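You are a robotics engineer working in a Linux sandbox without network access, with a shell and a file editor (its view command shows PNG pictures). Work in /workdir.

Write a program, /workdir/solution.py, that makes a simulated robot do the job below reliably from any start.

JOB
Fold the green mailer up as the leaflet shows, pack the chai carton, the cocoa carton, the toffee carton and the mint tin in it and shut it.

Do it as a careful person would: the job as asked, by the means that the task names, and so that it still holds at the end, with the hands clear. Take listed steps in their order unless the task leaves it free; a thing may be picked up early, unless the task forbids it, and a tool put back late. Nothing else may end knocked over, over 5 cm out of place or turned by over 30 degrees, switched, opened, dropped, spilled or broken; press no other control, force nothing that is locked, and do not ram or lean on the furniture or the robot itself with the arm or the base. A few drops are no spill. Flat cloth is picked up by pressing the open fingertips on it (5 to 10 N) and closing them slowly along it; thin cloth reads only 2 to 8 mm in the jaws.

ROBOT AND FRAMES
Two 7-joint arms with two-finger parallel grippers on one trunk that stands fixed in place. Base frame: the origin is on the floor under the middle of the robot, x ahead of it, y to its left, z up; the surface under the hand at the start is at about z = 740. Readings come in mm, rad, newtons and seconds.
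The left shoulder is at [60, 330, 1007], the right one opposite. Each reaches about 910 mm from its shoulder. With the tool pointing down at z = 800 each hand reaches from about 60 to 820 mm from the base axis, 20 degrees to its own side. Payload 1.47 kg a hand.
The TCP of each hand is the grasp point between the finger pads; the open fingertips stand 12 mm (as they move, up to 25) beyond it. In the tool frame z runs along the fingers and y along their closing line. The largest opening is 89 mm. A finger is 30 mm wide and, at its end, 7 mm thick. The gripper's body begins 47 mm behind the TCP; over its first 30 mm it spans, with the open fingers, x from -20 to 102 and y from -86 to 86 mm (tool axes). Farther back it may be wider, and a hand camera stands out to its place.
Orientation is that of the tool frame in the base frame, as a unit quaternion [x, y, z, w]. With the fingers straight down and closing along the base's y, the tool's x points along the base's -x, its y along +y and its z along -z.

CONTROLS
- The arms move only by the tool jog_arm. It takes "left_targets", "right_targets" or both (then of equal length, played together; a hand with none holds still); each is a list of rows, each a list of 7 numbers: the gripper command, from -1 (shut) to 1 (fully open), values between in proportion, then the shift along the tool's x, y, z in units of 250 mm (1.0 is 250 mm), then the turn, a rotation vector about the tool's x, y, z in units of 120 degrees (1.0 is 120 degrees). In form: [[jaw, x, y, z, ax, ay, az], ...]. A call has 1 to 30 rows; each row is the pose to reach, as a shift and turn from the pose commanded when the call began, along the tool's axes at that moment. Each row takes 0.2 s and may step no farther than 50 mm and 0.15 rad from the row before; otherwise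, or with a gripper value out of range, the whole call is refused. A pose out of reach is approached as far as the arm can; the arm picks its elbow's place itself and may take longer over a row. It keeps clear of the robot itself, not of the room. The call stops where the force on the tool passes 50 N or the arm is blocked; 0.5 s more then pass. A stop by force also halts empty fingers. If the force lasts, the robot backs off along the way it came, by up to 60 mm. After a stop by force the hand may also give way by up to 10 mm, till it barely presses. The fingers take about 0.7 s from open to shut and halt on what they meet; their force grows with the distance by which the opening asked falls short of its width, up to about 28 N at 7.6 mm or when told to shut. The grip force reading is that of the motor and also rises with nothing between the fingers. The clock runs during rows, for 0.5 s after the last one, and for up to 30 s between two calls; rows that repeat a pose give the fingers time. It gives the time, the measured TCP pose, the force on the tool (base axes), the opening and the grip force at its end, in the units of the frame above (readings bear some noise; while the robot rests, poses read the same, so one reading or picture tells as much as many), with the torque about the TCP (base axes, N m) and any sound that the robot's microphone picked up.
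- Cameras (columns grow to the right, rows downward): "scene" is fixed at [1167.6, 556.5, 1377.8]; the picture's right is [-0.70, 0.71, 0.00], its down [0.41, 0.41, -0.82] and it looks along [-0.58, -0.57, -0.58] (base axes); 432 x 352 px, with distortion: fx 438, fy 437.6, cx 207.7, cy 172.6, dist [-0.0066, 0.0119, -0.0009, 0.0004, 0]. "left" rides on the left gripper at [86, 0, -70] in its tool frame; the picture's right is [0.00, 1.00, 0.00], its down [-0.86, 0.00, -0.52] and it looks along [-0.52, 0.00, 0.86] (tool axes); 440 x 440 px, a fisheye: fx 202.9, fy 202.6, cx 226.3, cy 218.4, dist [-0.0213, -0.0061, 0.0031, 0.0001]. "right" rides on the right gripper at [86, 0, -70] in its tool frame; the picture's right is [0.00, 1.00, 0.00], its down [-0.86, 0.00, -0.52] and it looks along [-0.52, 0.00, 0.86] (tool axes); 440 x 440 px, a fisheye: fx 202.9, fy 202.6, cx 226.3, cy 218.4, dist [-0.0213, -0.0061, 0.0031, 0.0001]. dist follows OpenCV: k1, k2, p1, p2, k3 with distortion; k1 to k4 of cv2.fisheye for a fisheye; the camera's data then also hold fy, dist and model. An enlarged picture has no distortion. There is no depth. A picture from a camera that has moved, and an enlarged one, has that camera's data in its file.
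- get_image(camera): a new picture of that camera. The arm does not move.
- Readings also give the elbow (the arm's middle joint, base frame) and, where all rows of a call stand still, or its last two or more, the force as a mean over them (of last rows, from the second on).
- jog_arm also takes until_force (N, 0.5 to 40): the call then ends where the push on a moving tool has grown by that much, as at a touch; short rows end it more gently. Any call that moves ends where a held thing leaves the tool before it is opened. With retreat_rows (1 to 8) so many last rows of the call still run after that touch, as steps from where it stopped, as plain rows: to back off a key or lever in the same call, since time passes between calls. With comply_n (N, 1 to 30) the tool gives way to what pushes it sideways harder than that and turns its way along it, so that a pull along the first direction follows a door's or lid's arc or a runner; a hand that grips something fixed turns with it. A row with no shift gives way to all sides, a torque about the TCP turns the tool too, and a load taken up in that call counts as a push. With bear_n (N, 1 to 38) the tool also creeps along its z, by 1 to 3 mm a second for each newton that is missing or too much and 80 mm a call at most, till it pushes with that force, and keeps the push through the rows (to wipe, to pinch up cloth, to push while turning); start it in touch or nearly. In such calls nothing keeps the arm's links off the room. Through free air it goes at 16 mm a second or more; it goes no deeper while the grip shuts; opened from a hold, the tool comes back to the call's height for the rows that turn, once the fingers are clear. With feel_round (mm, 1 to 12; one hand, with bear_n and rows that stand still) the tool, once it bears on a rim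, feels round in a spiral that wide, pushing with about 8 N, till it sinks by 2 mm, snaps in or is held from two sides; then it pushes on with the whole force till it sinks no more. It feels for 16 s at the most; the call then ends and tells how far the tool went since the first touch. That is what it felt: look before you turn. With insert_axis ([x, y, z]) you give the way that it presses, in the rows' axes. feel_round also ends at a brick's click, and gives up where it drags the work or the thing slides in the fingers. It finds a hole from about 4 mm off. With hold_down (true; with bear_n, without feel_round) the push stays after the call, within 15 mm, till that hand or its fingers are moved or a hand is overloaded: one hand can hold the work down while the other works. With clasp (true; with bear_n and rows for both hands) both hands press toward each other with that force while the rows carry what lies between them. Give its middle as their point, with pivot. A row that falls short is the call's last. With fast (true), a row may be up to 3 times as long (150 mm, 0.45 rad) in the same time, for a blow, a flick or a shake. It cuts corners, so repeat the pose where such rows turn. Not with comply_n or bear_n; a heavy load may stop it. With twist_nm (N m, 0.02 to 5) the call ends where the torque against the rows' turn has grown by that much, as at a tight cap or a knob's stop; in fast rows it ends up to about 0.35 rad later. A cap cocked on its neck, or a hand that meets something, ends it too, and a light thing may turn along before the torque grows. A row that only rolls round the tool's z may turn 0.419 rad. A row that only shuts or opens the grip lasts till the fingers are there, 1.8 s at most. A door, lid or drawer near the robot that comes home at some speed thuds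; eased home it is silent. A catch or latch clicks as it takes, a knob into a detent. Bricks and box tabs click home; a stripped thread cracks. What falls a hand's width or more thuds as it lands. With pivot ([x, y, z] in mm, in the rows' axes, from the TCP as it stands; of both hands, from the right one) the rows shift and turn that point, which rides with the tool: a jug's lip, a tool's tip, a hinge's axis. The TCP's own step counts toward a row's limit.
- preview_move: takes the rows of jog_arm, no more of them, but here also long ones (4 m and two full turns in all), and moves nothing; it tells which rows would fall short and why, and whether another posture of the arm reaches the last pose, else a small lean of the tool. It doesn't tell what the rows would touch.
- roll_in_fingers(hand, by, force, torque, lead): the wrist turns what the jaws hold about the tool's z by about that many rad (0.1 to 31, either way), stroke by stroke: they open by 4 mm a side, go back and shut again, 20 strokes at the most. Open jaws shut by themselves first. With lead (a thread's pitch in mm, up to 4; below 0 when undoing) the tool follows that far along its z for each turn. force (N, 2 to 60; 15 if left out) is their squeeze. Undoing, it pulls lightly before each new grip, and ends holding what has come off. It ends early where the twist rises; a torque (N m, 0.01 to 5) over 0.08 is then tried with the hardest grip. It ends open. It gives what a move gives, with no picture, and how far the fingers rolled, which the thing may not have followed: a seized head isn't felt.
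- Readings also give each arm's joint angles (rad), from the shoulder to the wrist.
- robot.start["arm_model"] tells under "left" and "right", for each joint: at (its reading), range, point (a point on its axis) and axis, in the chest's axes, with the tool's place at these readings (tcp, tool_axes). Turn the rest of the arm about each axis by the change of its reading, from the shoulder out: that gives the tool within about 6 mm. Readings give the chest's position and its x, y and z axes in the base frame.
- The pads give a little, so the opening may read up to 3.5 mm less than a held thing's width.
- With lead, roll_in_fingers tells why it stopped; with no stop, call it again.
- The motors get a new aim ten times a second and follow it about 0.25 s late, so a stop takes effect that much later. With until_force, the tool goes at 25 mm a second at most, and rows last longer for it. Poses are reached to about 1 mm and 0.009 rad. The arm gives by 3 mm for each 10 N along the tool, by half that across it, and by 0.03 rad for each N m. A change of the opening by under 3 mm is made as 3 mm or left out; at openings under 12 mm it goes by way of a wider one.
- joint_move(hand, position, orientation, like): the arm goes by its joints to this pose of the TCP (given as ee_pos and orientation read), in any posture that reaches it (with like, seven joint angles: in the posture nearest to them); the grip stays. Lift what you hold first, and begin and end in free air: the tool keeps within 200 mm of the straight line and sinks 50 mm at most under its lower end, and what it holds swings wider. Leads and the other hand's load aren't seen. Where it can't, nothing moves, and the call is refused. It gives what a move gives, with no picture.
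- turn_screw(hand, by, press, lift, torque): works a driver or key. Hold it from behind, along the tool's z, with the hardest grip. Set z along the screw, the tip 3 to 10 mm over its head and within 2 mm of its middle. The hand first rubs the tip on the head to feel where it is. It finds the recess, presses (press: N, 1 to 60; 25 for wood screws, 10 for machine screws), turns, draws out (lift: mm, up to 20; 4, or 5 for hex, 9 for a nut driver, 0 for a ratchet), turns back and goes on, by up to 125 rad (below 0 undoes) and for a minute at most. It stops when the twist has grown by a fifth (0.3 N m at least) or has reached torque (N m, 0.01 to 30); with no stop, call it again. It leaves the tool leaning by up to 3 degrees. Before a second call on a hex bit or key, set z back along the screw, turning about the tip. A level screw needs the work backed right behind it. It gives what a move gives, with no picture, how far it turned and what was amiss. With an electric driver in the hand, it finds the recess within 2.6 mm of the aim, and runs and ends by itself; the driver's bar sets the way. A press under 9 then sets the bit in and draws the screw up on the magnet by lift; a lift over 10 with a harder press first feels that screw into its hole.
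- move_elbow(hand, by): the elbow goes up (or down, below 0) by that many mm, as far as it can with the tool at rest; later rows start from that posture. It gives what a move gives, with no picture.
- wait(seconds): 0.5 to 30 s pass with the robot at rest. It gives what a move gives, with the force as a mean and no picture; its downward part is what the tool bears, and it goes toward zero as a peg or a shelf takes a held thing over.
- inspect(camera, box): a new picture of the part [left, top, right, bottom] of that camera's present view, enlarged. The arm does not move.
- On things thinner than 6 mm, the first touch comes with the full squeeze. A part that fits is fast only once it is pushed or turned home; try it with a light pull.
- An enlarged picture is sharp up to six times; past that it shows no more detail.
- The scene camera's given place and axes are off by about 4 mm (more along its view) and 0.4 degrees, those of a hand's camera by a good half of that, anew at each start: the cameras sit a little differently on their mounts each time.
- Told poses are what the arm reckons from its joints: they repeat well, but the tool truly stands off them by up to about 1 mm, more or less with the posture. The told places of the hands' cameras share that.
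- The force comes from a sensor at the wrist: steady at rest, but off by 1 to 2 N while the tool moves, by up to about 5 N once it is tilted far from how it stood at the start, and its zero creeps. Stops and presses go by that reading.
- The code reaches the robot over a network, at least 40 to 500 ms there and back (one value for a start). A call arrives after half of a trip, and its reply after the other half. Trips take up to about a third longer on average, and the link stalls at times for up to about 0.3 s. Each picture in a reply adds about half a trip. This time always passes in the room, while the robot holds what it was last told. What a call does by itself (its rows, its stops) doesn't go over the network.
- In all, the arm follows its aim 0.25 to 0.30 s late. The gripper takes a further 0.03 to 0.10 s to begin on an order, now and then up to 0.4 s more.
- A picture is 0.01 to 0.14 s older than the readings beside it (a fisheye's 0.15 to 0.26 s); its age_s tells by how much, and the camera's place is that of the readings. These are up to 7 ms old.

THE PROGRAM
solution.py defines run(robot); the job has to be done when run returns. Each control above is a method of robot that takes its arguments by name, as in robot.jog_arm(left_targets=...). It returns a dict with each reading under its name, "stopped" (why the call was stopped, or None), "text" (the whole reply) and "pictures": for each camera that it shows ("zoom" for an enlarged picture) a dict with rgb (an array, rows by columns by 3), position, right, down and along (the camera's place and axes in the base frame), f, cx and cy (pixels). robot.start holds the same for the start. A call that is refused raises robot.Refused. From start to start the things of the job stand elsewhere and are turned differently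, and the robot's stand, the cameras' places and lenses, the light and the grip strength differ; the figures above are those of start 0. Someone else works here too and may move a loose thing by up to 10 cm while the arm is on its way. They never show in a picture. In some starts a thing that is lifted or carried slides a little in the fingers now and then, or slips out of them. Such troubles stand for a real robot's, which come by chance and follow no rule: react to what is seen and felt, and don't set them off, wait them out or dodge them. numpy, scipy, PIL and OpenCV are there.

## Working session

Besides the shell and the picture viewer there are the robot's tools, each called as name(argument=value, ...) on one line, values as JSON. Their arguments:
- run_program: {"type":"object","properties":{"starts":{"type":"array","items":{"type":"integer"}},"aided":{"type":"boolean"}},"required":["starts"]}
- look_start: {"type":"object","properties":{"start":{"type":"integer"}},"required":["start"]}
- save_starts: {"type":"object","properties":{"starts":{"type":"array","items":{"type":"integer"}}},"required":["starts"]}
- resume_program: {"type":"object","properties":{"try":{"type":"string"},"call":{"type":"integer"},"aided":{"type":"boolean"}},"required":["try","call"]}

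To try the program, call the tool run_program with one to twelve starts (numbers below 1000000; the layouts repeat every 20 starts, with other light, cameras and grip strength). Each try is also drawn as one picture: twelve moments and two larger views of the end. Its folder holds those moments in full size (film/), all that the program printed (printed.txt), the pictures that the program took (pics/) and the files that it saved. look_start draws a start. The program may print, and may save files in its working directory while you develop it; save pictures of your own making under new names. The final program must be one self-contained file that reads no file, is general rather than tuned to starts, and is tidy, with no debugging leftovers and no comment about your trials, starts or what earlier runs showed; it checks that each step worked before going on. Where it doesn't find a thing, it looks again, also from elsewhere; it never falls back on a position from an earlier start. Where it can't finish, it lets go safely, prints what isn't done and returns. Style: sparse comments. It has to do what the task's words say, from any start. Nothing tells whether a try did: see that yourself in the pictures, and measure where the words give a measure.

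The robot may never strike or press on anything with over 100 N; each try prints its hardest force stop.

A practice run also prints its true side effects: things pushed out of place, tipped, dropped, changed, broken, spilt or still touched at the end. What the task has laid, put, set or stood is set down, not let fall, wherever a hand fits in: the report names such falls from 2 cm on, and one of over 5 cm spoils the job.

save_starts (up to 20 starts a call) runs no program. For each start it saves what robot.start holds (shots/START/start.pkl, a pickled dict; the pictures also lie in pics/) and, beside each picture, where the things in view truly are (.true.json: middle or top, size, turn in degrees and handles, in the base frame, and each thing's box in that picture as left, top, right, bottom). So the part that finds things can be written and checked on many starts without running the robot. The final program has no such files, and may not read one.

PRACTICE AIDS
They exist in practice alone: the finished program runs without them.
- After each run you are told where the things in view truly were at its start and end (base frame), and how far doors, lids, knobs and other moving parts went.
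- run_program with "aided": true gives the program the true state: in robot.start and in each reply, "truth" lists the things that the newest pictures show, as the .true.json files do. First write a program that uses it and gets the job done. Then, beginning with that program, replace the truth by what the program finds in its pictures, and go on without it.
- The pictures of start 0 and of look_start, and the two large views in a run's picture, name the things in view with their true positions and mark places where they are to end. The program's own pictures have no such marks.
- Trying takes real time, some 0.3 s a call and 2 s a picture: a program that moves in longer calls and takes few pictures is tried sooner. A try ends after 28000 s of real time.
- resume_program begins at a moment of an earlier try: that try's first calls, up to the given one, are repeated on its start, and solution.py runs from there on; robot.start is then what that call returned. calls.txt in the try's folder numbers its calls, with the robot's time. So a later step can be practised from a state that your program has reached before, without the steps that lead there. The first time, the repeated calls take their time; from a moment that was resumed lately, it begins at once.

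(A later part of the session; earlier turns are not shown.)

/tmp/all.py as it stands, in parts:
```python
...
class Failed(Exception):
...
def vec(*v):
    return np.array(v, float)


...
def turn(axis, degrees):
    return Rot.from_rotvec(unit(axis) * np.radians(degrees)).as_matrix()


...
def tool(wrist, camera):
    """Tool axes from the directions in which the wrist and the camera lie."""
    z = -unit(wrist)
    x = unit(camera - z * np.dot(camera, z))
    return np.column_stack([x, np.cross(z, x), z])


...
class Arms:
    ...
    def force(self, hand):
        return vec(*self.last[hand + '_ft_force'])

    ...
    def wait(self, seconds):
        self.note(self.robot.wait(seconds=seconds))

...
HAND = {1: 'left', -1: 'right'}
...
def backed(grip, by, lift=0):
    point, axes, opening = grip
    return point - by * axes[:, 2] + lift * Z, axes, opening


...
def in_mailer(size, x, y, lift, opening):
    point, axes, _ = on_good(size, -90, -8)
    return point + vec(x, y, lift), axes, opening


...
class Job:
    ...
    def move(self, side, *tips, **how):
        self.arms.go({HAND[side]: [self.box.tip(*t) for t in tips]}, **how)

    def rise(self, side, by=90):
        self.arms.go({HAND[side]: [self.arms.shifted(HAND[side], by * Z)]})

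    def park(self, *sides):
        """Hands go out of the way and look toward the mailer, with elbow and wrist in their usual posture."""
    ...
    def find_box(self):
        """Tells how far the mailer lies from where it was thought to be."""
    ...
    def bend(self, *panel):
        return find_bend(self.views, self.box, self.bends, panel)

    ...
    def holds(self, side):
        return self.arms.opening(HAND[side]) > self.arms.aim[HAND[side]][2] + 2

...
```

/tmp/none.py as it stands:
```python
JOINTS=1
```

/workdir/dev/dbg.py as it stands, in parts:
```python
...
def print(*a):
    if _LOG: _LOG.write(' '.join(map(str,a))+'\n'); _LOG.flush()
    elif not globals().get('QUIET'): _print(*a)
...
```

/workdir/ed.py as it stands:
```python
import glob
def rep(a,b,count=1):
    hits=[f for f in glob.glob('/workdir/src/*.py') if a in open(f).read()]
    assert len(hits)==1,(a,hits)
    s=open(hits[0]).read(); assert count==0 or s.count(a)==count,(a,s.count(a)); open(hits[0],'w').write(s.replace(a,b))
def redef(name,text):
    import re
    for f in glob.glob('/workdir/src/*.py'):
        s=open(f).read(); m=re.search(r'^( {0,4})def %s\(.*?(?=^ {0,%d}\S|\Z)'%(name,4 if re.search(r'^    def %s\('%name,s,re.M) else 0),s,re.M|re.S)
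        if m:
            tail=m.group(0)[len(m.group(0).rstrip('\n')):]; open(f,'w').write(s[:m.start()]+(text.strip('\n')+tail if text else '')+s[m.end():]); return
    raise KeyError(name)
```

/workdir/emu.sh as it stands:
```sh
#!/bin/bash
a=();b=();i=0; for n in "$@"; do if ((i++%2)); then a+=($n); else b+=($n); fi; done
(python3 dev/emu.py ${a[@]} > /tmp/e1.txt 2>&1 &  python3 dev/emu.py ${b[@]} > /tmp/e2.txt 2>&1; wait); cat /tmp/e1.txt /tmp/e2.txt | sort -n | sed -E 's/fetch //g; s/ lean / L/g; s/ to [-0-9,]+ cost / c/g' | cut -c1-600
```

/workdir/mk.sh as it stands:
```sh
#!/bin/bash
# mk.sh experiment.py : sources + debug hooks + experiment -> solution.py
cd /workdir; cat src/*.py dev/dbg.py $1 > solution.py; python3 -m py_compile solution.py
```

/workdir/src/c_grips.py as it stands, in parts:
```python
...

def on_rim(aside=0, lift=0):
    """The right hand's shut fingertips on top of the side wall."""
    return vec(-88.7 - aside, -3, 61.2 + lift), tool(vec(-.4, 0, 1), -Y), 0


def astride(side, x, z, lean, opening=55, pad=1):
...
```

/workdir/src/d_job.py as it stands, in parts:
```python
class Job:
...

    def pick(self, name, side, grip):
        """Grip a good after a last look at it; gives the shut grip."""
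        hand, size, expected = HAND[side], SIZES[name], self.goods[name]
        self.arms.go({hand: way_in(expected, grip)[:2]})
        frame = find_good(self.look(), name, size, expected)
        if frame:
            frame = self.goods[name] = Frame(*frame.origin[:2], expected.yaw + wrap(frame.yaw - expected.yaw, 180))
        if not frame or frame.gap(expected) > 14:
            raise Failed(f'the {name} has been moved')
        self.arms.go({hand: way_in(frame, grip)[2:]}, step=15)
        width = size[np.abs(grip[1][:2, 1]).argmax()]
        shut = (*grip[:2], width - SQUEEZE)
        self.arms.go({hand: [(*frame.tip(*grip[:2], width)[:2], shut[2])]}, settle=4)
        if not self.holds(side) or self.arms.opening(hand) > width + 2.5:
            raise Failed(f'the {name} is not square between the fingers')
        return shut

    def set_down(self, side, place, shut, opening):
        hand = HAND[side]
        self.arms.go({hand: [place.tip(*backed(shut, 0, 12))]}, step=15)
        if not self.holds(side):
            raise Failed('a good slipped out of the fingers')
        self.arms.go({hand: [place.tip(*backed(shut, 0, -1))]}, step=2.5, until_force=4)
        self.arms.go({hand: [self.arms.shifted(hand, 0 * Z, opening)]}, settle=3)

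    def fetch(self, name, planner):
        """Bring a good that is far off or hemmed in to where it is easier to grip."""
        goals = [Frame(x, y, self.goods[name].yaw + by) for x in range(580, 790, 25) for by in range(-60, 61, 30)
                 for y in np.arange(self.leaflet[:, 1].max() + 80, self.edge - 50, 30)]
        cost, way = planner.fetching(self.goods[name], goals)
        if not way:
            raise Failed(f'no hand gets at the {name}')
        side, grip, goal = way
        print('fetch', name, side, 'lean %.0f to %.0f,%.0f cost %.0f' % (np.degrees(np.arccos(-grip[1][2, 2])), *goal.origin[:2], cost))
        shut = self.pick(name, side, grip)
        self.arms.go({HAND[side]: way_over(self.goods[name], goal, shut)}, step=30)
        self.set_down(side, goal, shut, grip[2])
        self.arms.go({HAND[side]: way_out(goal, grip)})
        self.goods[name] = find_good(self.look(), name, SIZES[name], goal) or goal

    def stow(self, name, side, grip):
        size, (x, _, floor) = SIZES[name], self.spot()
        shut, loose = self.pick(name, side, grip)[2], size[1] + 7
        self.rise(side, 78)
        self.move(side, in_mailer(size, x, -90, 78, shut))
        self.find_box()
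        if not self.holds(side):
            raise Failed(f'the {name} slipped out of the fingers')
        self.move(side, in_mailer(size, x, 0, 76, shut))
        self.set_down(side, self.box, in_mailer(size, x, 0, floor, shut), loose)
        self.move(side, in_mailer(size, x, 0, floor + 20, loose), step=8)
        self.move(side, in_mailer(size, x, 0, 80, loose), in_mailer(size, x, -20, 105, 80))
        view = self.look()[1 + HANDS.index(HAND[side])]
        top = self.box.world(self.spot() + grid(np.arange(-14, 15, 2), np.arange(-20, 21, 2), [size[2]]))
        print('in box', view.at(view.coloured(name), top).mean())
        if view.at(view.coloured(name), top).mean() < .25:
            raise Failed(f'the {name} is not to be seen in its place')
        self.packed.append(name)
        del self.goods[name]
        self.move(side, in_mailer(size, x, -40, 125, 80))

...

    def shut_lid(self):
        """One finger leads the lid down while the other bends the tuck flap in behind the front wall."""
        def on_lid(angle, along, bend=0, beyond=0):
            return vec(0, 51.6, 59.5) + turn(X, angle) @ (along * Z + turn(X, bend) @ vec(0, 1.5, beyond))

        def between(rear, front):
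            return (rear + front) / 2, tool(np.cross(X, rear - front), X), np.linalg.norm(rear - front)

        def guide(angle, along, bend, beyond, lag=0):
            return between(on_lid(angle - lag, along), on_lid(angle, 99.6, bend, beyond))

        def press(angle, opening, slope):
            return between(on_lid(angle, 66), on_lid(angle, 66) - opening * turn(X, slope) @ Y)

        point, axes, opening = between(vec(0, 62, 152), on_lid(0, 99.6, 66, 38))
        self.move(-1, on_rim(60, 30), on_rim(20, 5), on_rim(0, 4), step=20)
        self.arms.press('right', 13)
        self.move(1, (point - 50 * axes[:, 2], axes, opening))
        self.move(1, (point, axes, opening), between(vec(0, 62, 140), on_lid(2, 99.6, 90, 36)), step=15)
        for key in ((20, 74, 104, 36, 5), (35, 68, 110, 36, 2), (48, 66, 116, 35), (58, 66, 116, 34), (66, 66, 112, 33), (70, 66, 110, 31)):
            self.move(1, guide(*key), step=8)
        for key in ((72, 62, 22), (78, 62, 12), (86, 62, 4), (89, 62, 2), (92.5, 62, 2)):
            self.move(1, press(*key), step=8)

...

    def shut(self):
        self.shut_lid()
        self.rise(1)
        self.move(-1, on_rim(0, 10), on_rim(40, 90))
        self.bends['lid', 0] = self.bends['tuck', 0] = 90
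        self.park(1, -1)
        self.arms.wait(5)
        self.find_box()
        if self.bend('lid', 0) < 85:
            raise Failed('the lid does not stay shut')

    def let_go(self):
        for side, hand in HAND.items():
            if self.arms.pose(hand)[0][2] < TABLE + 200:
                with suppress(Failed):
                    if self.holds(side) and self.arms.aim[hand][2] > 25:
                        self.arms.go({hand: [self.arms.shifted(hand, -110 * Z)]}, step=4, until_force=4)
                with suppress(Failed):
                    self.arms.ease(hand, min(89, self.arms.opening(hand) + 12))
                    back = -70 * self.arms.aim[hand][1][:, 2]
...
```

```bash
cd /workdir && python3 - <<'E'
from ed import *
redef('on_rim','''
def on_rim(aside=0, lift=0):
    """The right hand's fingertips on top of the side wall, outside the way of the lid's wing."""
    return vec(-97.5 - aside, -3, 58.7 + lift), tool(vec(-.27, 0, 1), -X), 50
''')
redef('shut_lid','''
    def lower_lid(self, start):
        """One finger leads the lid down while the other bends the tuck flap in behind the front wall."""
        def on_lid(angle, along, bend=0, beyond=0):
            return vec(0, 51.6, 59.5) + turn(X, angle) @ (along * Z + turn(X, bend) @ vec(0, 1.5, beyond))

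        def between(rear, front):
            return (rear + front) / 2, tool(np.cross(X, rear - front), X), np.linalg.norm(rear - front)

        def guide(angle, along, bend, beyond, lag=0):
            return between(on_lid(angle - lag, along), on_lid(angle, 99.6, bend, beyond))

        def press(angle, slope):
            return between(on_lid(angle, 66), on_lid(angle, 66) - 62 * turn(X, slope) @ Y)

        keys = (20, 74, 104, 36, 5), (35, 68, 110, 36, 2), (48, 66, 116, 35), (58, 66, 116, 34), (66, 66, 112, 33), (70, 66, 110, 31)
        way = [guide(start, 93, 66, 38, 5.5), guide(start + 2, 81, 90, 36, 8), *[guide(*key) for key in keys if key[0] > start + 5],
               *[press(*key) for key in ((72, 22), (78, 12), (86, 4), (89, 2), (92.5, 2))]]
        self.move(1, backed(way[0], 50))
        zero = self.arms.force('left')
        for grip in way:
            self.move(1, grip, step=8)
            if np.linalg.norm(self.arms.force('left') - zero) > 10:
                break
        self.move(1, backed((*grip[:2], max(62, grip[2])), 10), backed((*grip[:2], 70), 50, 40), step=20)
''')
redef('shut','''
    def shut(self):
        for _ in range(3):
            self.move(-1, on_rim(60, 30), on_rim(20, 5), on_rim(0, 4), step=20)
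            self.arms.press('right', 13)
            self.lower_lid(min(60, self.bends.get(('lid', 0), 0)))
            self.move(-1, on_rim(0, 10), on_rim(40, 90))
            self.park(1, -1)
            self.arms.wait(5)
            self.bends['lid', 0] = self.bends['tuck', 0] = 90
            for _ in range(2):
                self.find_box()
                self.bends['lid', 0] = self.bend('lid', 0)
                if self.bends['lid', 0] >= 85:
                    return
            if min(self.bend('wing', side) for side in HAND) < 50:
                break
        raise Failed('the lid does not stay shut')
''')
rep("def pick(self, name, side, grip):","def pick(self, name, side, grip, slack):")
rep("> width + 2.5:","> width + slack:")
rep("shut = self.pick(name, side, grip)","shut = self.pick(name, side, grip, 7)")
rep("self.pick(name, side, grip)[2]","self.pick(name, side, grip, 2.5)[2]")
rep("""        self.rise(side, 78)
        self.move(side, in_mailer(size, x, -90, 78, shut))
        self.find_box()
        if not self.holds(side):
            raise Failed(f'the {name} slipped out of the fingers')
""","""        self.rise(side, 78)
        self.check_hold(side)
        self.move(side, in_mailer(size, x, -90, 78, shut))
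        self.find_box()
        self.check_hold(side)
""")
rep("""        if not self.holds(side):
            raise Failed('a good slipped out of the fingers')
""","""        self.check_hold(side)
""")
rep("    def pick(self,","""    def check_hold(self, side):
        if not self.holds(side):
            raise Failed('a good slipped out of the fingers')

    def pick(self,""")
E
./emu.sh 16 9 3 2; for r in 28 32 34 37; do grep -A22 'STEP shut' runs/032_start$r/log.txt | grep -o '|L[^|]*' | grep -o 'F[-0-9,]*' | tr '\n' ' '; echo; done; grep -h BEND runs/032*/log.txt | sort | uniq -c | awk '{$2="";printf "%s;",$0}' | tr -d "'(),"; grep -h 'in box' runs/032*/log.txt | awk '{printf "%.2f ",$3}'
```

```text
2 toffee -1 L25 c8; chai 1 L25 c12; cocoa -1 L55 c15; [shut: rlim 0@shut, rREACH -1@shut] 4s
3 toffee -1 L45 c18; chai 1 L15 c7; cocoa -1 L15 c7; [shut: rlim 14@shut, rREACH -1@shut] 4s
9 mint -1 L15 c3; toffee -1 L25 c10; chai 1 L45 c19; cocoa -1 L25 c20; [shut: rlim 7@shut, rREACH -1@shut] 6s
16 mint -1 L45 c70; toffee 1 L55 c84; chai 1 L55 c16; cocoa -1 L35 c14; [pack: rleaf 12@pick]; [shut: rlim 3@shut, rREACH -1@shut] 25s
F-1,1,-0 F-0,-0,1 F0,0,2 F1,1,1 F2,2,7 F4,8,20 F-0,-2,2 F-0,-2,1 F-0,-3,2 F1,-2,2 F-0,-1,1 F-1,-1,1 F-0,-1,2 F-0,-1,2 F-0,-1,-1 
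F-0,-1,2 F0,2,10 F2,3,9 F5,8,19 F1,-1,2 F2,-0,3 F1,0,3 F-0,0,3 F-0,-1,2 F0,-1,2 F1,0,3 F1,0,3 F1,0,-0 
F1,-1,1 F-0,-0,2 F3,9,16 F2,4,7 F4,11,20 F-1,-1,3 F-0,0,3 F-1,-1,3 F-1,0,2 F-0,-0,2 F-1,-0,3 F-1,-1,2 F-0,-1,3 F-1,0,0 
F0,-0,-1 F-0,-1,0 F1,2,8 F1,3,5 F1,7,14 F0,0,2 F-1,-0,2 F-0,-1,2 F0,1,2 F-1,1,1 F-1,-1,1 F0,-1,2 F0,-1,2 F-0,-0,-2 F0,-0,-1 F0,-0,-1 
1  back ear -1 120;3  back ear -1 90;4  back ear -1 95;1  back ear 1 80;5  back ear 1 90;2  back ear 1 95;1  front ear -1 100;4  front ear -1 105;1  front ear -1 110;1  front ear -1 80;1  front ear -1 90;8  front ear 1 90;1  front 0 120;1  front 0 125;6  front 0 130;7  lid 0 0;1  lid 0 110;4  lid 0 115;1  lid 0 120;2  lid 0 20;1  lid 0 5;2  tuck 0 110;6  tuck 0 130;5  tuck 0 70;2  tuck 0 75;1  tuck 0 80;4  wing -1 100;1  wing -1 110;1  wing -1 90;10  wing -1 95;1  wing 1 100;1  wing 1 125;3  wing 1 130;1  wing 1 70;1  wing 1 75;1  wing 1 80;2  wing 1 85;6  wing 1 95;0.96 0.96 0.73 0.80 0.95 0.94 0.61 0.75 0.97 0.96 0.87 0.82 0.98 0.97 0.79 0.80 0.95 0.97 0.78 0.82 0.97 0.98 0.79 0.77 0.98 0.97 0.79 0.79 0.96 0.95 0.84 0.83 
```

```bash
cd /workdir && python3 - <<'E'
from ed import *
rep("""            self.move(-1, on_rim(60, 30), on_rim(20, 5), on_rim(0, 4), step=20)
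""","""            self.move(-1, (vec(-175, 0, 105), tool(vec(-.4, 0, 1), -Y), 50), on_rim(60, 30))
            self.find_box()
            self.move(-1, on_rim(20, 8), on_rim(0, 4), step=20)
""")
rep("""        self.find_box()
        print('flaps', self.bend('lid', 0), self.bend('tuck', 0), self.bend('wing', 1), self.bend('wing', -1))
""","")
E
./emu.sh 16 9 3 2; python3 dev/emu.py -v 3 | grep -E 'shut' | cut -c1-150 | sed -n '1,4p;16,30p'
```

```text
2 toffee -1 L25 c8; chai 1 L25 c12; cocoa -1 L55 c15; [shut: arms 15@lower_lid] 4s
3 toffee -1 L45 c18; chai 1 L15 c7; cocoa -1 L15 c7 5s
9 mint -1 L15 c3; toffee -1 L25 c10; chai 1 L45 c19; cocoa -1 L25 c20 6s
16 mint -1 L45 c70; toffee 1 L55 c84; chai 1 L55 c16; cocoa -1 L35 c14; [pack: rleaf 12@pick] 26s
move shut r[ 1.7  0.5 -1.2  2.2  0.9  0.9  1.5]
move shut r[ 1.6  0.6 -1.   2.1  1.   0.9  1.5]
press shut r[ 1.6  0.6 -1.   2.1  1.   0.9  1.5]
press shut r[ 1.6  0.6 -1.   2.1  1.   0.9  1.5]
```

```bash
cd /workdir && ./mk.sh /tmp/none.py
```

```text
(no output)
```

run_program(starts=[38,39,96,80,82,91,90,87], aided=true)

```text
start 38: the program ran to its end; ended at 724 s after 421 calls; force stops 0; side effects: none; picture: runs/033_start38/film.png
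truly, at the start (base frame, mm): green mailer middle [543.0, 45.0, 741.0], turned 178.0 degrees; chai carton middle [750.0, 139.0, 751.0], turned 95.0 degrees; green mailer inside top [543.0, 41.0, 743.0], turned 178.0 degrees; cocoa carton middle [807.0, -36.0, 750.0], turned 136.0 degrees; toffee carton middle [827.0, -174.0, 750.0], turned -116.0 degrees; mint tin middle [712.0, -78.0, 749.0], turned -126.0 degrees; leaflet middle [511.0, -338.0, 873.0], turned 177.0 degrees; green mailer tuck flap middle [535.0, -190.0, 741.0], turned to -0.0 degrees (shut 90.0, open 0.0); green mailer left lid wing middle [635.0, -118.0, 741.0], turned to 0.0 degrees (shut 90.0, open 0.0); green mailer lid middle [537.0, -115.0, 741.0], turned to -0.0 degrees (shut 90.0, open 0.0); green mailer left back ear middle [648.0, -38.0, 741.0], turned to 0.0 degrees (shut 90.0, open 0.0); green mailer right lid wing middle [439.0, -111.0, 741.0], turned to 0.0 degrees (shut 90.0, open 0.0); green mailer back wall middle [540.0, -36.0, 741.0], turned to -0.0 degrees (shut 90.0, open 0.0); green mailer right front ear middle [439.0, 128.0, 741.0], turned to -0.0 degrees (shut 90.0, open 0.0); green mailer front wall middle [546.0, 125.0, 741.0], turned to 0.0 degrees (shut 90.0, open 0.0); green mailer right wall top middle [393.0, 50.0, 741.0], turned to -0.0 degrees (shut 90.0, open 0.0)
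truly, at the end (base frame, mm): green mailer middle [484.0, 113.0, 741.0], turned 89.0 degrees; green mailer right wall top middle [486.0, 198.0, 800.0], turned to 81.4 degrees (shut 90.0, open 0.0); green mailer right front ear middle [515.0, 198.0, 769.0], turned to 89.4 degrees (shut 90.0, open 0.0); leaflet middle [511.0, -338.0, 873.0], turned 177.0 degrees; green mailer right lid wing middle [486.0, 189.0, 779.0], turned to 92.7 degrees (shut 90.0, open 0.0); green mailer right outer wall middle [486.0, 202.0, 771.0], turned to 89.6 degrees (shut 90.0, open 0.0); green mailer right inner wall middle [486.0, 195.0, 772.0], turned to 97.8 degrees (shut 90.0, open 0.0); green mailer lid middle [484.0, 113.0, 800.0], turned to 87.7 degrees (shut 90.0, open 0.0); green mailer tuck flap middle [533.0, 112.0, 776.0], turned to 91.8 degrees (shut 90.0, open 0.0); green mailer front wall middle [536.0, 112.0, 770.0], turned to 89.1 degrees (shut 90.0, open 0.0); green mailer back wall middle [434.0, 114.0, 771.0], turned to 91.3 degrees (shut 90.0, open 0.0); green mailer left wall top middle [483.0, 28.0, 800.0], turned to 82.0 degrees (shut 90.0, open 0.0); green mailer left lid wing middle [484.0, 38.0, 779.0], turned to 94.3 degrees (shut 90.0, open 0.0); green mailer left inner wall middle [483.0, 32.0, 772.0], turned to 97.2 degrees (shut 90.0, open 0.0); green mailer left outer wall middle [483.0, 25.0, 771.0], turned to 89.6 degrees (shut 90.0, open 0.0)
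truly, parts that move: green mailer tuck flap turns from 90 (shut) to 0 (open) degrees: -0 at the start, -0 to 122.9 on the way, 91.8 at the end; green mailer left lid wing turns from 90 (shut) to 0 (open) degrees: 0 at the start, 0 to 163.8 on the way, 94.3 at the end; green mailer lid turns from 90 (shut) to 0 (open) degrees: -0 at the start, -1.1 to 87.8 on the way, 87.7 at the end; green mailer left back ear turns from 90 (shut) to 0 (open) degrees: 0 at the start, -1.4 to 158.5 on the way, 89.4 at the end; green mailer right lid wing turns from 90 (shut) to 0 (open) degrees: 0 at the start, 0 to 162.3 on the way, 92.7 at the end; green mailer back wall turns from 90 (shut) to 0 (open) degrees: -0 at the start, -0 to 136.4 on the way, 91.3 at the end; green mailer right front ear turns from 90 (shut) to 0 (open) degrees: -0 at the start, -27.8 to 158.8 on the way, 89.4 at the end; green mailer front wall turns from 90 (shut) to 0 (open) degrees: 0 at the start, -0.1 to 148.5 on the way, 89.1 at the end

start 39: the program ran to its end; ended at 791 s after 414 calls; force stops 0; side effects: none; picture: runs/033_start39/film.png
truly, at the start (base frame, mm): green mailer middle [504.0, 48.0, 741.0], turned 147.0 degrees; chai carton middle [766.0, 135.0, 751.0], turned -157.0 degrees; green mailer inside top [502.0, 44.0, 743.0], turned 147.0 degrees; cocoa carton middle [679.0, 159.0, 750.0], turned -88.0 degrees; toffee carton middle [785.0, -103.0, 750.0], turned 154.0 degrees; mint tin middle [814.0, 41.0, 749.0], turned -12.0 degrees; green mailer right front ear middle [456.0, 172.0, 741.0], turned to -0.0 degrees (shut 90.0, open 0.0); green mailer right wall top middle [378.0, 128.0, 741.0], turned to -0.0 degrees (shut 90.0, open 0.0); green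 mailer right inner wall middle [351.0, 145.0, 741.0], turned to -0.0 degrees (shut 90.0, open 0.0); green mailer right outer wall middle [405.0, 111.0, 741.0], turned to -0.0 degrees (shut 90.0, open 0.0); green mailer front wall middle [547.0, 115.0, 741.0], turned to 0.0 degrees (shut 90.0, open 0.0); green mailer right back ear middle [371.0, 39.0, 741.0], turned to 0.0 degrees (shut 90.0, open 0.0); green mailer lid middle [418.0, -87.0, 741.0], turned to -0.0 degrees (shut 90.0, open 0.0); green mailer tuck flap middle [378.0, -150.0, 741.0], turned to -0.0 degrees (shut 90.0, open 0.0); green mailer right lid wing middle [335.0, -34.0, 741.0], turned to 0.0 degrees (shut 90.0, open 0.0); green mailer back wall middle [461.0, -20.0, 741.0], turned to -0.0 degrees (shut 90.0, open 0.0)
truly, at the end (base frame, mm): green mailer middle [476.0, 118.0, 741.0], turned 86.0 degrees; green mailer right wall top middle [482.0, 203.0, 800.0], turned to 81.1 degrees (shut 90.0, open 0.0); green mailer right front ear middle [511.0, 201.0, 769.0], turned to 89.4 degrees (shut 90.0, open 0.0); leaflet middle [528.0, -313.0, 873.0], turned -176.0 degrees; green mailer right outer wall middle [482.0, 207.0, 771.0], turned to 89.6 degrees (shut 90.0, open 0.0); green mailer right lid wing middle [481.0, 194.0, 777.0], turned to 93.4 degrees (shut 90.0, open 0.0); green mailer right inner wall middle [482.0, 199.0, 772.0], turned to 98.1 degrees (shut 90.0, open 0.0); green mailer lid middle [476.0, 118.0, 799.0], turned to 89.9 degrees (shut 90.0, open 0.0); green mailer tuck flap middle [525.0, 115.0, 772.0], turned to 89.7 degrees (shut 90.0, open 0.0); green mailer front wall middle [528.0, 115.0, 770.0], turned to 89.2 degrees (shut 90.0, open 0.0); green mailer back wall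 middle [426.0, 122.0, 771.0], turned to 91.2 degrees (shut 90.0, open 0.0); green mailer left wall top middle [470.0, 33.0, 800.0], turned to 80.8 degrees (shut 90.0, open 0.0); green mailer left lid wing middle [471.0, 44.0, 778.0], turned to 95.9 degrees (shut 90.0, open 0.0); green mailer left inner wall middle [471.0, 37.0, 772.0], turned to 98.4 degrees (shut 90.0, open 0.0); green mailer left outer wall middle [470.0, 30.0, 771.0], turned to 89.6 degrees (shut 90.0, open 0.0)
truly, parts that move: green mailer right front ear turns from 90 (shut) to 0 (open) degrees: -0 at the start, -29.5 to 160.1 on the way, 89.4 at the end; green mailer right wall top turns from 90 (shut) to 0 (open) degrees: -0 at the start, -1.2 to 99.2 on the way, 81.1 at the end; green mailer right inner wall turns from 90 (shut) to 0 (open) degrees: -0 at the start, -0.8 to 109.1 on the way, 98.1 at the end; green mailer right outer wall turns from 90 (shut) to 0 (open) degrees: -0 at the start, -3.9 to 90.5 on the way, 89.6 at the end; green mailer front wall turns from 90 (shut) to 0 (open) degrees: 0 at the start, 0 to 148.9 on the way, 89.2 at the end; green mailer right back ear turns from 90 (shut) to 0 (open) degrees: 0 at the start, -0.8 to 156.9 on the way, 89.4 at the end; green mailer lid turns from 90 (shut) to 0 (open) degrees: -0 at the start, -0.8 to 89.9 on the way, 89.9 at the end; green mailer tuck flap turns from 90 (shut) to 0 (open) degrees: -0 at the start, -0.2 to 123.6 on the way, 89.7 at the end

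start 96: the program ran to its end; ended at 745 s after 461 calls; force stops 0; side effects: none; picture: runs/033_start96/film.png
truly, at the start (base frame, mm): green mailer middle [623.0, 38.0, 741.0], turned 101.0 degrees; chai carton middle [850.0, 76.0, 751.0], turned 135.0 degrees; green mailer inside top [619.0, 37.0, 743.0], turned 101.0 degrees; cocoa carton middle [792.0, -52.0, 750.0], turned -126.0 degrees; toffee carton middle [923.0, 232.0, 750.0], turned -65.0 degrees; mint tin middle [860.0, -184.0, 749.0], turned 154.0 degrees; leaflet middle [588.0, -276.0, 873.0], turned 177.0 degrees; green mailer left lid wing middle [485.0, -89.0, 741.0], turned to 0.0 degrees (shut 90.0, open 0.0); green mailer right inner wall middle [588.0, 216.0, 741.0], turned to -0.0 degrees (shut 90.0, open 0.0); green mailer right back ear middle [524.0, 128.0, 741.0], turned to 0.0 degrees (shut 90.0, open 0.0); green mailer right wall top middle [594.0, 185.0, 741.0], turned to -0.0 degrees (shut 90.0, open 0.0); green mailer left back ear middle [566.0, -83.0, 741.0], turned to 0.0 degrees (shut 90.0, open 0.0); green mailer right lid wing middle [447.0, 103.0, 741.0], turned to 0.0 degrees (shut 90.0, open 0.0); green mailer tuck flap middle [392.0, -7.0, 741.0], turned to -0.0 degrees (shut 90.0, open 0.0); green mailer right outer wall middle [600.0, 153.0, 741.0], turned to -0.0 degrees (shut 90.0, open 0.0); green mailer lid middle [466.0, 7.0, 741.0], turned to -0.0 degrees (shut 90.0, open 0.0)
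truly, at the end (base frame, mm): green mailer middle [475.0, 139.0, 741.0], turned 87.0 degrees; leaflet middle [588.0, -277.0, 873.0], turned 177.0 degrees; green mailer right wall top middle [480.0, 225.0, 800.0], turned to 81.5 degrees (shut 90.0, open 0.0); green mailer right front ear middle [509.0, 223.0, 769.0], turned to 89.4 degrees (shut 90.0, open 0.0); green mailer right outer wall middle [480.0, 228.0, 771.0], turned to 89.6 degrees (shut 90.0, open 0.0); green mailer right inner wall middle [479.0, 221.0, 772.0], turned to 97.7 degrees (shut 90.0, open 0.0); green mailer right lid wing middle [478.0, 214.0, 776.0], turned to 95.3 degrees (shut 90.0, open 0.0); green mailer lid middle [474.0, 140.0, 797.0], turned to 91.3 degrees (shut 90.0, open 0.0); green mailer front wall middle [526.0, 136.0, 770.0], turned to 89.2 degrees (shut 90.0, open 0.0); green mailer tuck flap middle [523.0, 137.0, 770.0], turned to 88.3 degrees (shut 90.0, open 0.0); green mailer back wall middle [424.0, 143.0, 771.0], turned to 91.2 degrees (shut 90.0, open 0.0); green mailer left wall top middle [470.0, 54.0, 800.0], turned to 79.9 degrees (shut 90.0, open 0.0); green mailer left inner wall middle [470.0, 58.0, 773.0], turned to 99.3 degrees (shut 90.0, open 0.0)
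truly, parts that move: green mailer left lid wing turns from 90 (shut) to 0 (open) degrees: 0 at the start, 0 to 172 on the way, 100.6 at the end; green mailer right inner wall turns from 90 (shut) to 0 (open) degrees: -0 at the start, -0.6 to 102.5 on the way, 97.7 at the end; green mailer right back ear turns from 90 (shut) to 0 (open) degrees: 0 at the start, -1.2 to 157 on the way, 89.4 at the end; green mailer right wall top turns from 90 (shut) to 0 (open) degrees: -0 at the start, -1 to 99.3 on the way, 81.5 at the end; green mailer left back ear turns from 90 (shut) to 0 (open) degrees: 0 at the start, -1.2 to 160.4 on the way, 89.5 at the end; green mailer right lid wing turns from 90 (shut) to 0 (open) degrees: 0 at the start, 0 to 166.4 on the way, 95.3 at the end; green mailer tuck flap turns from 90 (shut) to 0 (open) degrees: -0 at the start, -0 to 124 on the way, 88.3 at the end; green mailer right outer wall turns from 90 (shut) to 0 (open) degrees: -0 at the start, -3.5 to 90.5 on the way, 89.6 at the end

start 80: the program ran to its end; ended at 692 s after 431 calls; force stops 0; side effects: none; picture: runs/033_start80/film.png
truly, at the start (base frame, mm): green mailer middle [598.0, 99.0, 741.0], turned -169.0 degrees; chai carton middle [819.0, 47.0, 751.0], turned -152.0 degrees; green mailer inside top [599.0, 95.0, 743.0], turned -169.0 degrees; cocoa carton middle [753.0, -141.0, 750.0], turned -87.0 degrees; toffee carton middle [818.0, -46.0, 750.0], turned 98.0 degrees; mint tin middle [873.0, -157.0, 749.0], turned -69.0 degrees; leaflet middle [571.0, -339.0, 873.0], turned -180.0 degrees; green mailer right front ear middle [478.0, 157.0, 741.0], turned to -0.0 degrees (shut 90.0, open 0.0); green mailer right lid wing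 middle [532.0, -76.0, 741.0], turned to 0.0 degrees (shut 90.0, open 0.0); green mailer right wall top middle [451.0, 71.0, 741.0], turned to -0.0 degrees (shut 90.0, open 0.0); green mailer right inner wall middle [420.0, 65.0, 741.0], turned to -0.0 degrees (shut 90.0, open 0.0); green mailer right outer wall middle [483.0, 77.0, 741.0], turned to -0.0 degrees (shut 90.0, open 0.0); green mailer right back ear middle [507.0, 1.0, 741.0], turned to 0.0 degrees (shut 90.0, open 0.0); green mailer front wall middle [583.0, 178.0, 741.0], turned to 0.0 degrees (shut 90.0, open 0.0); green mailer tuck flap middle [642.0, -131.0, 741.0], turned to -0.0 degrees (shut 90.0, open 0.0); green mailer lid middle [628.0, -57.0, 741.0], turned to -0.0 degrees (shut 90.0, open 0.0)
truly, at the end (base frame, mm): green mailer middle [476.0, 114.0, 741.0], turned 88.0 degrees; green mailer right wall top middle [479.0, 199.0, 800.0], turned to 81.0 degrees (shut 90.0, open 0.0); leaflet middle [571.0, -339.0, 873.0], turned -180.0 degrees; green mailer right front ear middle [508.0, 197.0, 769.0], turned to 89.4 degrees (shut 90.0, open 0.0); green mailer right outer wall middle [479.0, 202.0, 771.0], turned to 89.6 degrees (shut 90.0, open 0.0); green mailer right lid wing middle [478.0, 189.0, 777.0], turned to 93.5 degrees (shut 90.0, open 0.0); green mailer right inner wall middle [479.0, 195.0, 772.0], turned to 98.2 degrees (shut 90.0, open 0.0); green mailer lid middle [475.0, 114.0, 799.0], turned to 89.9 degrees (shut 90.0, open 0.0); green mailer tuck flap middle [524.0, 112.0, 772.0], turned to 89.7 degrees (shut 90.0, open 0.0); green mailer front wall middle [527.0, 111.0, 770.0], turned to 89.2 degrees (shut 90.0, open 0.0); green mailer back wall middle [425.0, 116.0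, 771.0], turned to 91.2 degrees (shut 90.0, open 0.0); green mailer left wall top middle [472.0, 28.0, 800.0], turned to 80.4 degrees (shut 90.0, open 0.0); green mailer left inner wall middle [472.0, 32.0, 772.0], turned to 98.8 degrees (shut 90.0, open 0.0); green mailer left outer wall middle [472.0, 25.0, 771.0], turned to 89.6 degrees (shut 90.0, open 0.0)
truly, parts that move: green mailer right front ear turns from 90 (shut) to 0 (open) degrees: -0 at the start, -27.8 to 160.4 on the way, 89.4 at the end; green mailer right lid wing turns from 90 (shut) to 0 (open) degrees: 0 at the start, 0 to 161.7 on the way, 93.5 at the end; green mailer right wall top turns from 90 (shut) to 0 (open) degrees: -0 at the start, -1.2 to 99.2 on the way, 81 at the end; green mailer right inner wall turns from 90 (shut) to 0 (open) degrees: -0 at the start, -0.8 to 108.9 on the way, 98.2 at the end; green mailer right outer wall turns from 90 (shut) to 0 (open) degrees: -0 at the start, -4 to 90.5 on the way, 89.6 at the end; green mailer right back ear turns from 90 (shut) to 0 (open) degrees: 0 at the start, -0.8 to 158.9 on the way, 89.4 at the end; green mailer front wall turns from 90 (shut) to 0 (open) degrees: 0 at the start, 0 to 148.1 on the way, 89.2 at the end; green mailer tuck flap turns from 90 (shut) to 0 (open) degrees: -0 at the start, -0 to 123.2 on the way, 89.7 at the end

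start 82: the program ran to its end; ended at 26 s after 21 calls; force stops 0; side effects: none; picture: runs/033_start82/film.png
truly, at the start (base frame, mm): green mailer middle [559.0, -13.0, 741.0], turned 175.0 degrees; chai carton middle [789.0, 96.0, 751.0], turned 172.0 degrees; green mailer inside top [558.0, -17.0, 743.0], turned 175.0 degrees; cocoa carton middle [823.0, -92.0, 750.0], turned 50.0 degrees; toffee carton middle [806.0, -215.0, 750.0], turned -107.0 degrees; mint tin middle [719.0, -179.0, 749.0], turned 124.0 degrees; green mailer right lid wing middle [447.0, -164.0, 741.0], turned to 0.0 degrees (shut 90.0, open 0.0); green mailer right back ear middle [445.0, -83.0, 741.0], turned to 0.0 degrees (shut 90.0, open 0.0); green mailer right front ear middle [459.0, 75.0, 741.0], turned to -0.0 degrees (shut 90.0, open 0.0); green mailer lid middle [545.0, -172.0, 741.0], turned to -0.0 degrees (shut 90.0, open 0.0); green mailer tuck flap middle [538.0, -247.0, 741.0], turned to -0.0 degrees (shut 90.0, open 0.0); green mailer front wall middle [566.0, 67.0, 741.0], turned to 0.0 degrees (shut 90.0, open 0.0); green mailer back wall middle [552.0, -94.0, 741.0], turned to -0.0 degrees (shut 90.0, open 0.0); green mailer right outer wall middle [442.0, -3.0, 741.0], turned to -0.0 degrees (shut 90.0, open 0.0); green mailer right wall top middle [409.0, 0.0, 741.0], turned to -0.0 degrees (shut 90.0, open 0.0); green mailer right inner wall middle [378.0, 3.0, 741.0], turned to -0.0 degrees (shut 90.0, open 0.0)
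truly, at the end (base frame, mm): green mailer middle [559.0, -13.0, 741.0], turned 175.0 degrees; chai carton middle [789.0, 96.0, 751.0], turned 172.0 degrees; green mailer inside top [558.0, -17.0, 743.0], turned 175.0 degrees; cocoa carton middle [823.0, -92.0, 750.0], turned 50.0 degrees; toffee carton middle [806.0, -215.0, 750.0], turned -107.0 degrees; mint tin middle [719.0, -179.0, 749.0], turned 124.0 degrees; green mailer back wall middle [552.0, -94.0, 741.0], turned to -0.0 degrees (shut 90.0, open 0.0); green mailer left back ear middle [659.0, -101.0, 741.0], turned to 0.0 degrees (shut 90.0, open 0.0); green mailer lid middle [545.0, -172.0, 741.0], turned to -0.0 degrees (shut 90.0, open 0.0); green mailer left outer wall middle [676.0, -24.0, 741.0], turned to -0.0 degrees (shut 90.0, open 0.0); green mailer right back ear middle [445.0, -83.0, 741.0], turned to 0.0 degrees (shut 90.0, open 0.0); green mailer front wall middle [566.0, 67.0, 741.0], turned to 0.0 degrees (shut 90.0, open 0.0); green mailer left lid wing middle [643.0, -181.0, 741.0], turned to 0.0 degrees (shut 90.0, open 0.0); green mailer right outer wall middle [442.0, -3.0, 741.0], turned to -0.0 degrees (shut 90.0, open 0.0); green mailer left wall top middle [708.0, -26.0, 741.0], turned to -0.0 degrees (shut 90.0, open 0.0); green mailer right lid wing middle [447.0, -164.0, 741.0], turned to 0.0 degrees (shut 90.0, open 0.0)
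truly, parts that move: green mailer right lid wing turns from 90 (shut) to 0 (open) degrees: 0 at the start, 0 to 0 on the way, 0 at the end; green mailer right back ear turns from 90 (shut) to 0 (open) degrees: 0 at the start, 0 to 0 on the way, 0 at the end; green mailer right front ear turns from 90 (shut) to 0 (open) degrees: -0 at the start, -0 to -0 on the way, -0 at the end; green mailer lid turns from 90 (shut) to 0 (open) degrees: -0 at the start, -0 to -0 on the way, -0 at the end; green mailer tuck flap turns from 90 (shut) to 0 (open) degrees: -0 at the start, -0 to -0 on the way, -0 at the end; green mailer front wall turns from 90 (shut) to 0 (open) degrees: 0 at the start, 0 to 0 on the way, 0 at the end; green mailer back wall turns from 90 (shut) to 0 (open) degrees: -0 at the start, -0 to -0 on the way, -0 at the end; green mailer right outer wall turns from 90 (shut) to 0 (open) degrees: -0 at the start, -0 to -0 on the way, -0 at the end

start 91: the program ran to its end; ended at 721 s after 391 calls; force stops 0; side effects: none; picture: runs/033_start91/film.png
truly, at the start (base frame, mm): green mailer middle [519.0, 27.0, 741.0], turned -176.0 degrees; chai carton middle [895.0, 85.0, 751.0], turned -79.0 degrees; green mailer inside top [519.0, 23.0, 743.0], turned -176.0 degrees; cocoa carton middle [817.0, 12.0, 750.0], turned 172.0 degrees; toffee carton middle [723.0, -213.0, 750.0], turned -119.0 degrees; mint tin middle [707.0, -91.0, 749.0], turned -19.0 degrees; green mailer tuck flap middle [536.0, -207.0, 741.0], turned to -0.0 degrees (shut 90.0, open 0.0); green mailer right lid wing middle [433.0, -140.0, 741.0], turned to 0.0 degrees (shut 90.0, open 0.0); green mailer lid middle [530.0, -132.0, 741.0], turned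 to -0.0 degrees (shut 90.0, open 0.0); green mailer right back ear middle [417.0, -60.0, 741.0], turned to 0.0 degrees (shut 90.0, open 0.0); leaflet middle [582.0, -430.0, 873.0], turned 179.0 degrees; green mailer back wall middle [525.0, -54.0, 741.0], turned to -0.0 degrees (shut 90.0, open 0.0); green mailer left lid wing middle [628.0, -126.0, 741.0], turned to 0.0 degrees (shut 90.0, open 0.0); green mailer right front ear middle [406.0, 98.0, 741.0], turned to -0.0 degrees (shut 90.0, open 0.0); green mailer front wall middle [513.0, 107.0, 741.0], turned to 0.0 degrees (shut 90.0, open 0.0); green mailer left back ear middle [632.0, -45.0, 741.0], turned to 0.0 degrees (shut 90.0, open 0.0)
truly, at the end (base frame, mm): green mailer middle [476.0, 19.0, 741.0], turned 87.0 degrees; green mailer right wall top middle [480.0, 104.0, 800.0], turned to 83.3 degrees (shut 90.0, open 0.0); leaflet middle [582.0, -430.0, 873.0], turned 179.0 degrees; green mailer right front ear middle [510.0, 102.0, 769.0], turned to 89.4 degrees (shut 90.0, open 0.0); green mailer right outer wall middle [480.0, 107.0, 771.0], turned to 89.6 degrees (shut 90.0, open 0.0); green mailer right lid wing middle [480.0, 94.0, 778.0], turned to 93.7 degrees (shut 90.0, open 0.0); green mailer right inner wall middle [480.0, 100.0, 772.0], turned to 95.9 degrees (shut 90.0, open 0.0); green mailer lid middle [476.0, 19.0, 799.0], turned to 89.4 degrees (shut 90.0, open 0.0); green mailer tuck flap middle [525.0, 16.0, 773.0], turned to 90.2 degrees (shut 90.0, open 0.0); green mailer front wall middle [528.0, 16.0, 770.0], turned to 89.1 degrees (shut 90.0, open 0.0); green mailer back wall middle [426.0, 21.0, 771.0], turned to 91.2 degrees (shut 90.0, open 0.0); green mailer left wall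 top middle [472.0, -67.0, 800.0], turned to 80.8 degrees (shut 90.0, open 0.0); green mailer left lid wing middle [473.0, -57.0, 778.0], turned to 95.0 degrees (shut 90.0, open 0.0); green mailer left inner wall middle [473.0, -63.0, 772.0], turned to 98.4 degrees (shut 90.0, open 0.0); green mailer left outer wall middle [472.0, -70.0, 771.0], turned to 89.6 degrees (shut 90.0, open 0.0)
truly, parts that move: green mailer tuck flap turns from 90 (shut) to 0 (open) degrees: -0 at the start, -0 to 123.3 on the way, 90.2 at the end; green mailer right lid wing turns from 90 (shut) to 0 (open) degrees: 0 at the start, 0 to 162.5 on the way, 93.7 at the end; green mailer lid turns from 90 (shut) to 0 (open) degrees: -0 at the start, -1.7 to 89.5 on the way, 89.4 at the end; green mailer right back ear turns from 90 (shut) to 0 (open) degrees: 0 at the start, -0.6 to 156.5 on the way, 89.4 at the end; green mailer back wall turns from 90 (shut) to 0 (open) degrees: -0 at the start, -0 to 136.3 on the way, 91.2 at the end; green mailer left lid wing turns from 90 (shut) to 0 (open) degrees: 0 at the start, 0 to 163.6 on the way, 95 at the end; green mailer right front ear turns from 90 (shut) to 0 (open) degrees: -0 at the start, -29.3 to 159.7 on the way, 89.4 at the end; green mailer front wall turns from 90 (shut) to 0 (open) degrees: 0 at the start, 0 to 148.9 on the way, 89.1 at the end

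start 90: the program ran to its end; ended at 894 s after 444 calls; force stops 0; side effects: none; picture: runs/033_start90/film.png
truly, at the start (base frame, mm): green mailer middle [629.0, 88.0, 741.0], turned 48.0 degrees; chai carton middle [877.0, 187.0, 751.0], turned 166.0 degrees; green mailer inside top [626.0, 90.0, 743.0], turned 48.0 degrees; cocoa carton middle [823.0, -1.0, 750.0], turned 124.0 degrees; toffee carton middle [803.0, -198.0, 750.0], turned 148.0 degrees; mint tin middle [747.0, -95.0, 749.0], turned -2.0 degrees; leaflet middle [530.0, -343.0, 873.0], turned -179.0 degrees; green mailer left inner wall middle [507.0, -47.0, 741.0], turned to -0.0 degrees (shut 90.0, open 0.0); green mailer tuck flap middle [455.0, 245.0, 741.0], turned to -0.0 degrees (shut 90.0, open 0.0); green mailer left wall top middle [528.0, -23.0, 741.0], turned to -0.0 degrees (shut 90.0, open 0.0); green mailer lid middle [511.0, 195.0, 741.0], turned to -0.0 degrees (shut 90.0, open 0.0); green mailer right lid wing middle [576.0, 268.0, 741.0], turned to 0.0 degrees (shut 90.0, open 0.0); green mailer left outer wall middle [550.0, 1.0, 741.0], turned to -0.0 degrees (shut 90.0, open 0.0); green mailer left front ear middle [615.0, -45.0, 741.0], turned to -0.0 degrees (shut 90.0, open 0.0); green mailer left lid wing middle [445.0, 122.0, 741.0], turned to 0.0 degrees (shut 90.0, open 0.0); green mailer back wall middle [569.0, 142.0, 741.0], turned to -0.0 degrees (shut 90.0, open 0.0)
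truly, at the end (base frame, mm): green mailer middle [483.0, 119.0, 741.0], turned 88.0 degrees; green mailer right wall top middle [486.0, 204.0, 800.0], turned to 81.1 degrees (shut 90.0, open 0.0); leaflet middle [530.0, -343.0, 873.0], turned -179.0 degrees; green mailer right front ear middle [515.0, 203.0, 769.0], turned to 89.4 degrees (shut 90.0, open 0.0); green mailer right outer wall middle [486.0, 208.0, 771.0], turned to 89.6 degrees (shut 90.0, open 0.0); green mailer right lid wing middle [486.0, 195.0, 779.0], turned to 92.5 degrees (shut 90.0, open 0.0); green mailer right inner wall middle [486.0, 200.0, 772.0], turned to 98.1 degrees (shut 90.0, open 0.0); green mailer lid middle [482.0, 119.0, 800.0], turned to 88.2 degrees (shut 90.0, open 0.0); green mailer tuck flap middle [532.0, 117.0, 775.0], turned to 91.4 degrees (shut 90.0, open 0.0); green mailer front wall middle [535.0, 117.0, 770.0], turned to 89.2 degrees (shut 90.0, open 0.0); green mailer back wall middle [432.0, 121.0, 771.0], turned to 91.2 degrees (shut 90.0, open 0.0); green mailer left wall top middle [480.0, 34.0, 800.0], turned to 80.5 degrees (shut 90.0, open 0.0); green mailer left lid wing middle [480.0, 44.0, 779.0], turned to 94.3 degrees (shut 90.0, open 0.0); green mailer left front ear middle [509.0, 33.0, 769.0], turned to 89.4 degrees (shut 90.0, open 0.0); green mailer left inner wall middle [480.0, 38.0, 772.0], turned to 98.7 degrees (shut 90.0, open 0.0); green mailer left outer wall middle [480.0, 31.0, 771.0], turned to 89.6 degrees (shut 90.0, open 0.0)
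truly, parts that move: green mailer left inner wall turns from 90 (shut) to 0 (open) degrees: -0 at the start, -0 to 108 on the way, 98.7 at the end; green mailer tuck flap turns from 90 (shut) to 0 (open) degrees: -0 at the start, -0 to 124.3 on the way, 91.4 at the end; green mailer left wall top turns from 90 (shut) to 0 (open) degrees: -0 at the start, -0 to 94.3 on the way, 80.5 at the end; green mailer lid turns from 90 (shut) to 0 (open) degrees: -0 at the start, -0.7 to 88.2 on the way, 88.2 at the end; green mailer right lid wing turns from 90 (shut) to 0 (open) degrees: 0 at the start, 0 to 160.4 on the way, 92.5 at the end; green mailer left outer wall turns from 90 (shut) to 0 (open) degrees: -0 at the start, -0.2 to 90.5 on the way, 89.6 at the end; green mailer left front ear turns from 90 (shut) to 0 (open) degrees: -0 at the start, -27.8 to 156.7 on the way, 89.4 at the end; green mailer left lid wing turns from 90 (shut) to 0 (open) degrees: 0 at the start, 0 to 162.5 on the way, 94.3 at the end

start 87: the program ran to its end; ended at 692 s after 470 calls; force stops 0; side effects: none; picture: runs/033_start87/film.png
truly, at the start (base frame, mm): green mailer middle [521.0, -86.0, 741.0], turned 30.0 degrees; chai carton middle [881.0, -280.0, 751.0], turned -121.0 degrees; green mailer inside top [519.0, -82.0, 743.0], turned 30.0 degrees; cocoa carton middle [799.0, -17.0, 750.0], turned 133.0 degrees; toffee carton middle [817.0, -117.0, 750.0], turned 93.0 degrees; mint tin middle [719.0, -222.0, 749.0], turned -20.0 degrees; leaflet middle [499.0, -416.0, 873.0], turned 179.0 degrees; green mailer left front ear middle [468.0, -208.0, 741.0], turned to -0.0 degrees (shut 90.0, open 0.0); green mailer tuck flap middle [405.0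, 118.0, 741.0], turned to -0.0 degrees (shut 90.0, open 0.0); green mailer lid middle [442.0, 52.0, 741.0], turned to -0.0 degrees (shut 90.0, open 0.0); green mailer right lid wing middle [527.0, 102.0, 741.0], turned to 0.0 degrees (shut 90.0, open 0.0); green mailer front wall middle [561.0, -155.0, 741.0], turned to 0.0 degrees (shut 90.0, open 0.0); green mailer left wall top middle [391.0, -160.0, 741.0], turned to -0.0 degrees (shut 90.0, open 0.0); green mailer left outer wall middle [420.0, -144.0, 741.0], turned to -0.0 degrees (shut 90.0, open 0.0); green mailer left inner wall middle [364.0, -176.0, 741.0], turned to -0.0 degrees (shut 90.0, open 0.0); green mailer back wall middle [481.0, -16.0, 741.0], turned to -0.0 degrees (shut 90.0, open 0.0)
truly, at the end (base frame, mm): green mailer middle [469.0, 16.0, 741.0], turned 90.0 degrees; green mailer right wall top middle [469.0, 101.0, 800.0], turned to 81.4 degrees (shut 90.0, open 0.0); green mailer right front ear middle [499.0, 101.0, 769.0], turned to 89.4 degrees (shut 90.0, open 0.0); green mailer right outer wall middle [469.0, 105.0, 771.0], turned to 89.6 degrees (shut 90.0, open 0.0); leaflet middle [499.0, -416.0, 873.0], turned 179.0 degrees; green mailer right lid wing middle [469.0, 92.0, 777.0], turned to 94.6 degrees (shut 90.0, open 0.0); green mailer right inner wall middle [469.0, 98.0, 772.0], turned to 97.8 degrees (shut 90.0, open 0.0); green mailer lid middle [469.0, 16.0, 798.0], turned to 90.4 degrees (shut 90.0, open 0.0); green mailer tuck flap middle [518.0, 16.0, 771.0], turned to 89.2 degrees (shut 90.0, open 0.0); green mailer front wall middle [521.0, 16.0, 770.0], turned to 89.2 degrees (shut 90.0, open 0.0); green mailer back wall middle [418.0, 16.0, 771.0], turned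 to 91.2 degrees (shut 90.0, open 0.0); green mailer left wall top middle [469.0, -69.0, 800.0], turned to 79.9 degrees (shut 90.0, open 0.0); green mailer left lid wing middle [468.0, -59.0, 777.0], turned to 95.8 degrees (shut 90.0, open 0.0); green mailer left inner wall middle [469.0, -65.0, 773.0], turned to 99.3 degrees (shut 90.0, open 0.0); green mailer left outer wall middle [469.0, -72.0, 771.0], turned to 89.6 degrees (shut 90.0, open 0.0)
truly, parts that move: green mailer left front ear turns from 90 (shut) to 0 (open) degrees: -0 at the start, -27.8 to 155.4 on the way, 89.4 at the end; green mailer tuck flap turns from 90 (shut) to 0 (open) degrees: -0 at the start, -0 to 123.4 on the way, 89.2 at the end; green mailer lid turns from 90 (shut) to 0 (open) degrees: -0 at the start, -0.5 to 90.4 on the way, 90.4 at the end; green mailer right lid wing turns from 90 (shut) to 0 (open) degrees: 0 at the start, 0 to 164.9 on the way, 94.6 at the end; green mailer front wall turns from 90 (shut) to 0 (open) degrees: 0 at the start, 0 to 148.4 on the way, 89.2 at the end; green mailer left wall top turns from 90 (shut) to 0 (open) degrees: -0 at the start, -0 to 94.1 on the way, 79.9 at the end; green mailer left outer wall turns from 90 (shut) to 0 (open) degrees: -0 at the start, -0 to 90.5 on the way, 89.6 at the end; green mailer left inner wall turns from 90 (shut) to 0 (open) degrees: -0 at the start, -0 to 109.8 on the way, 99.3 at the end
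```

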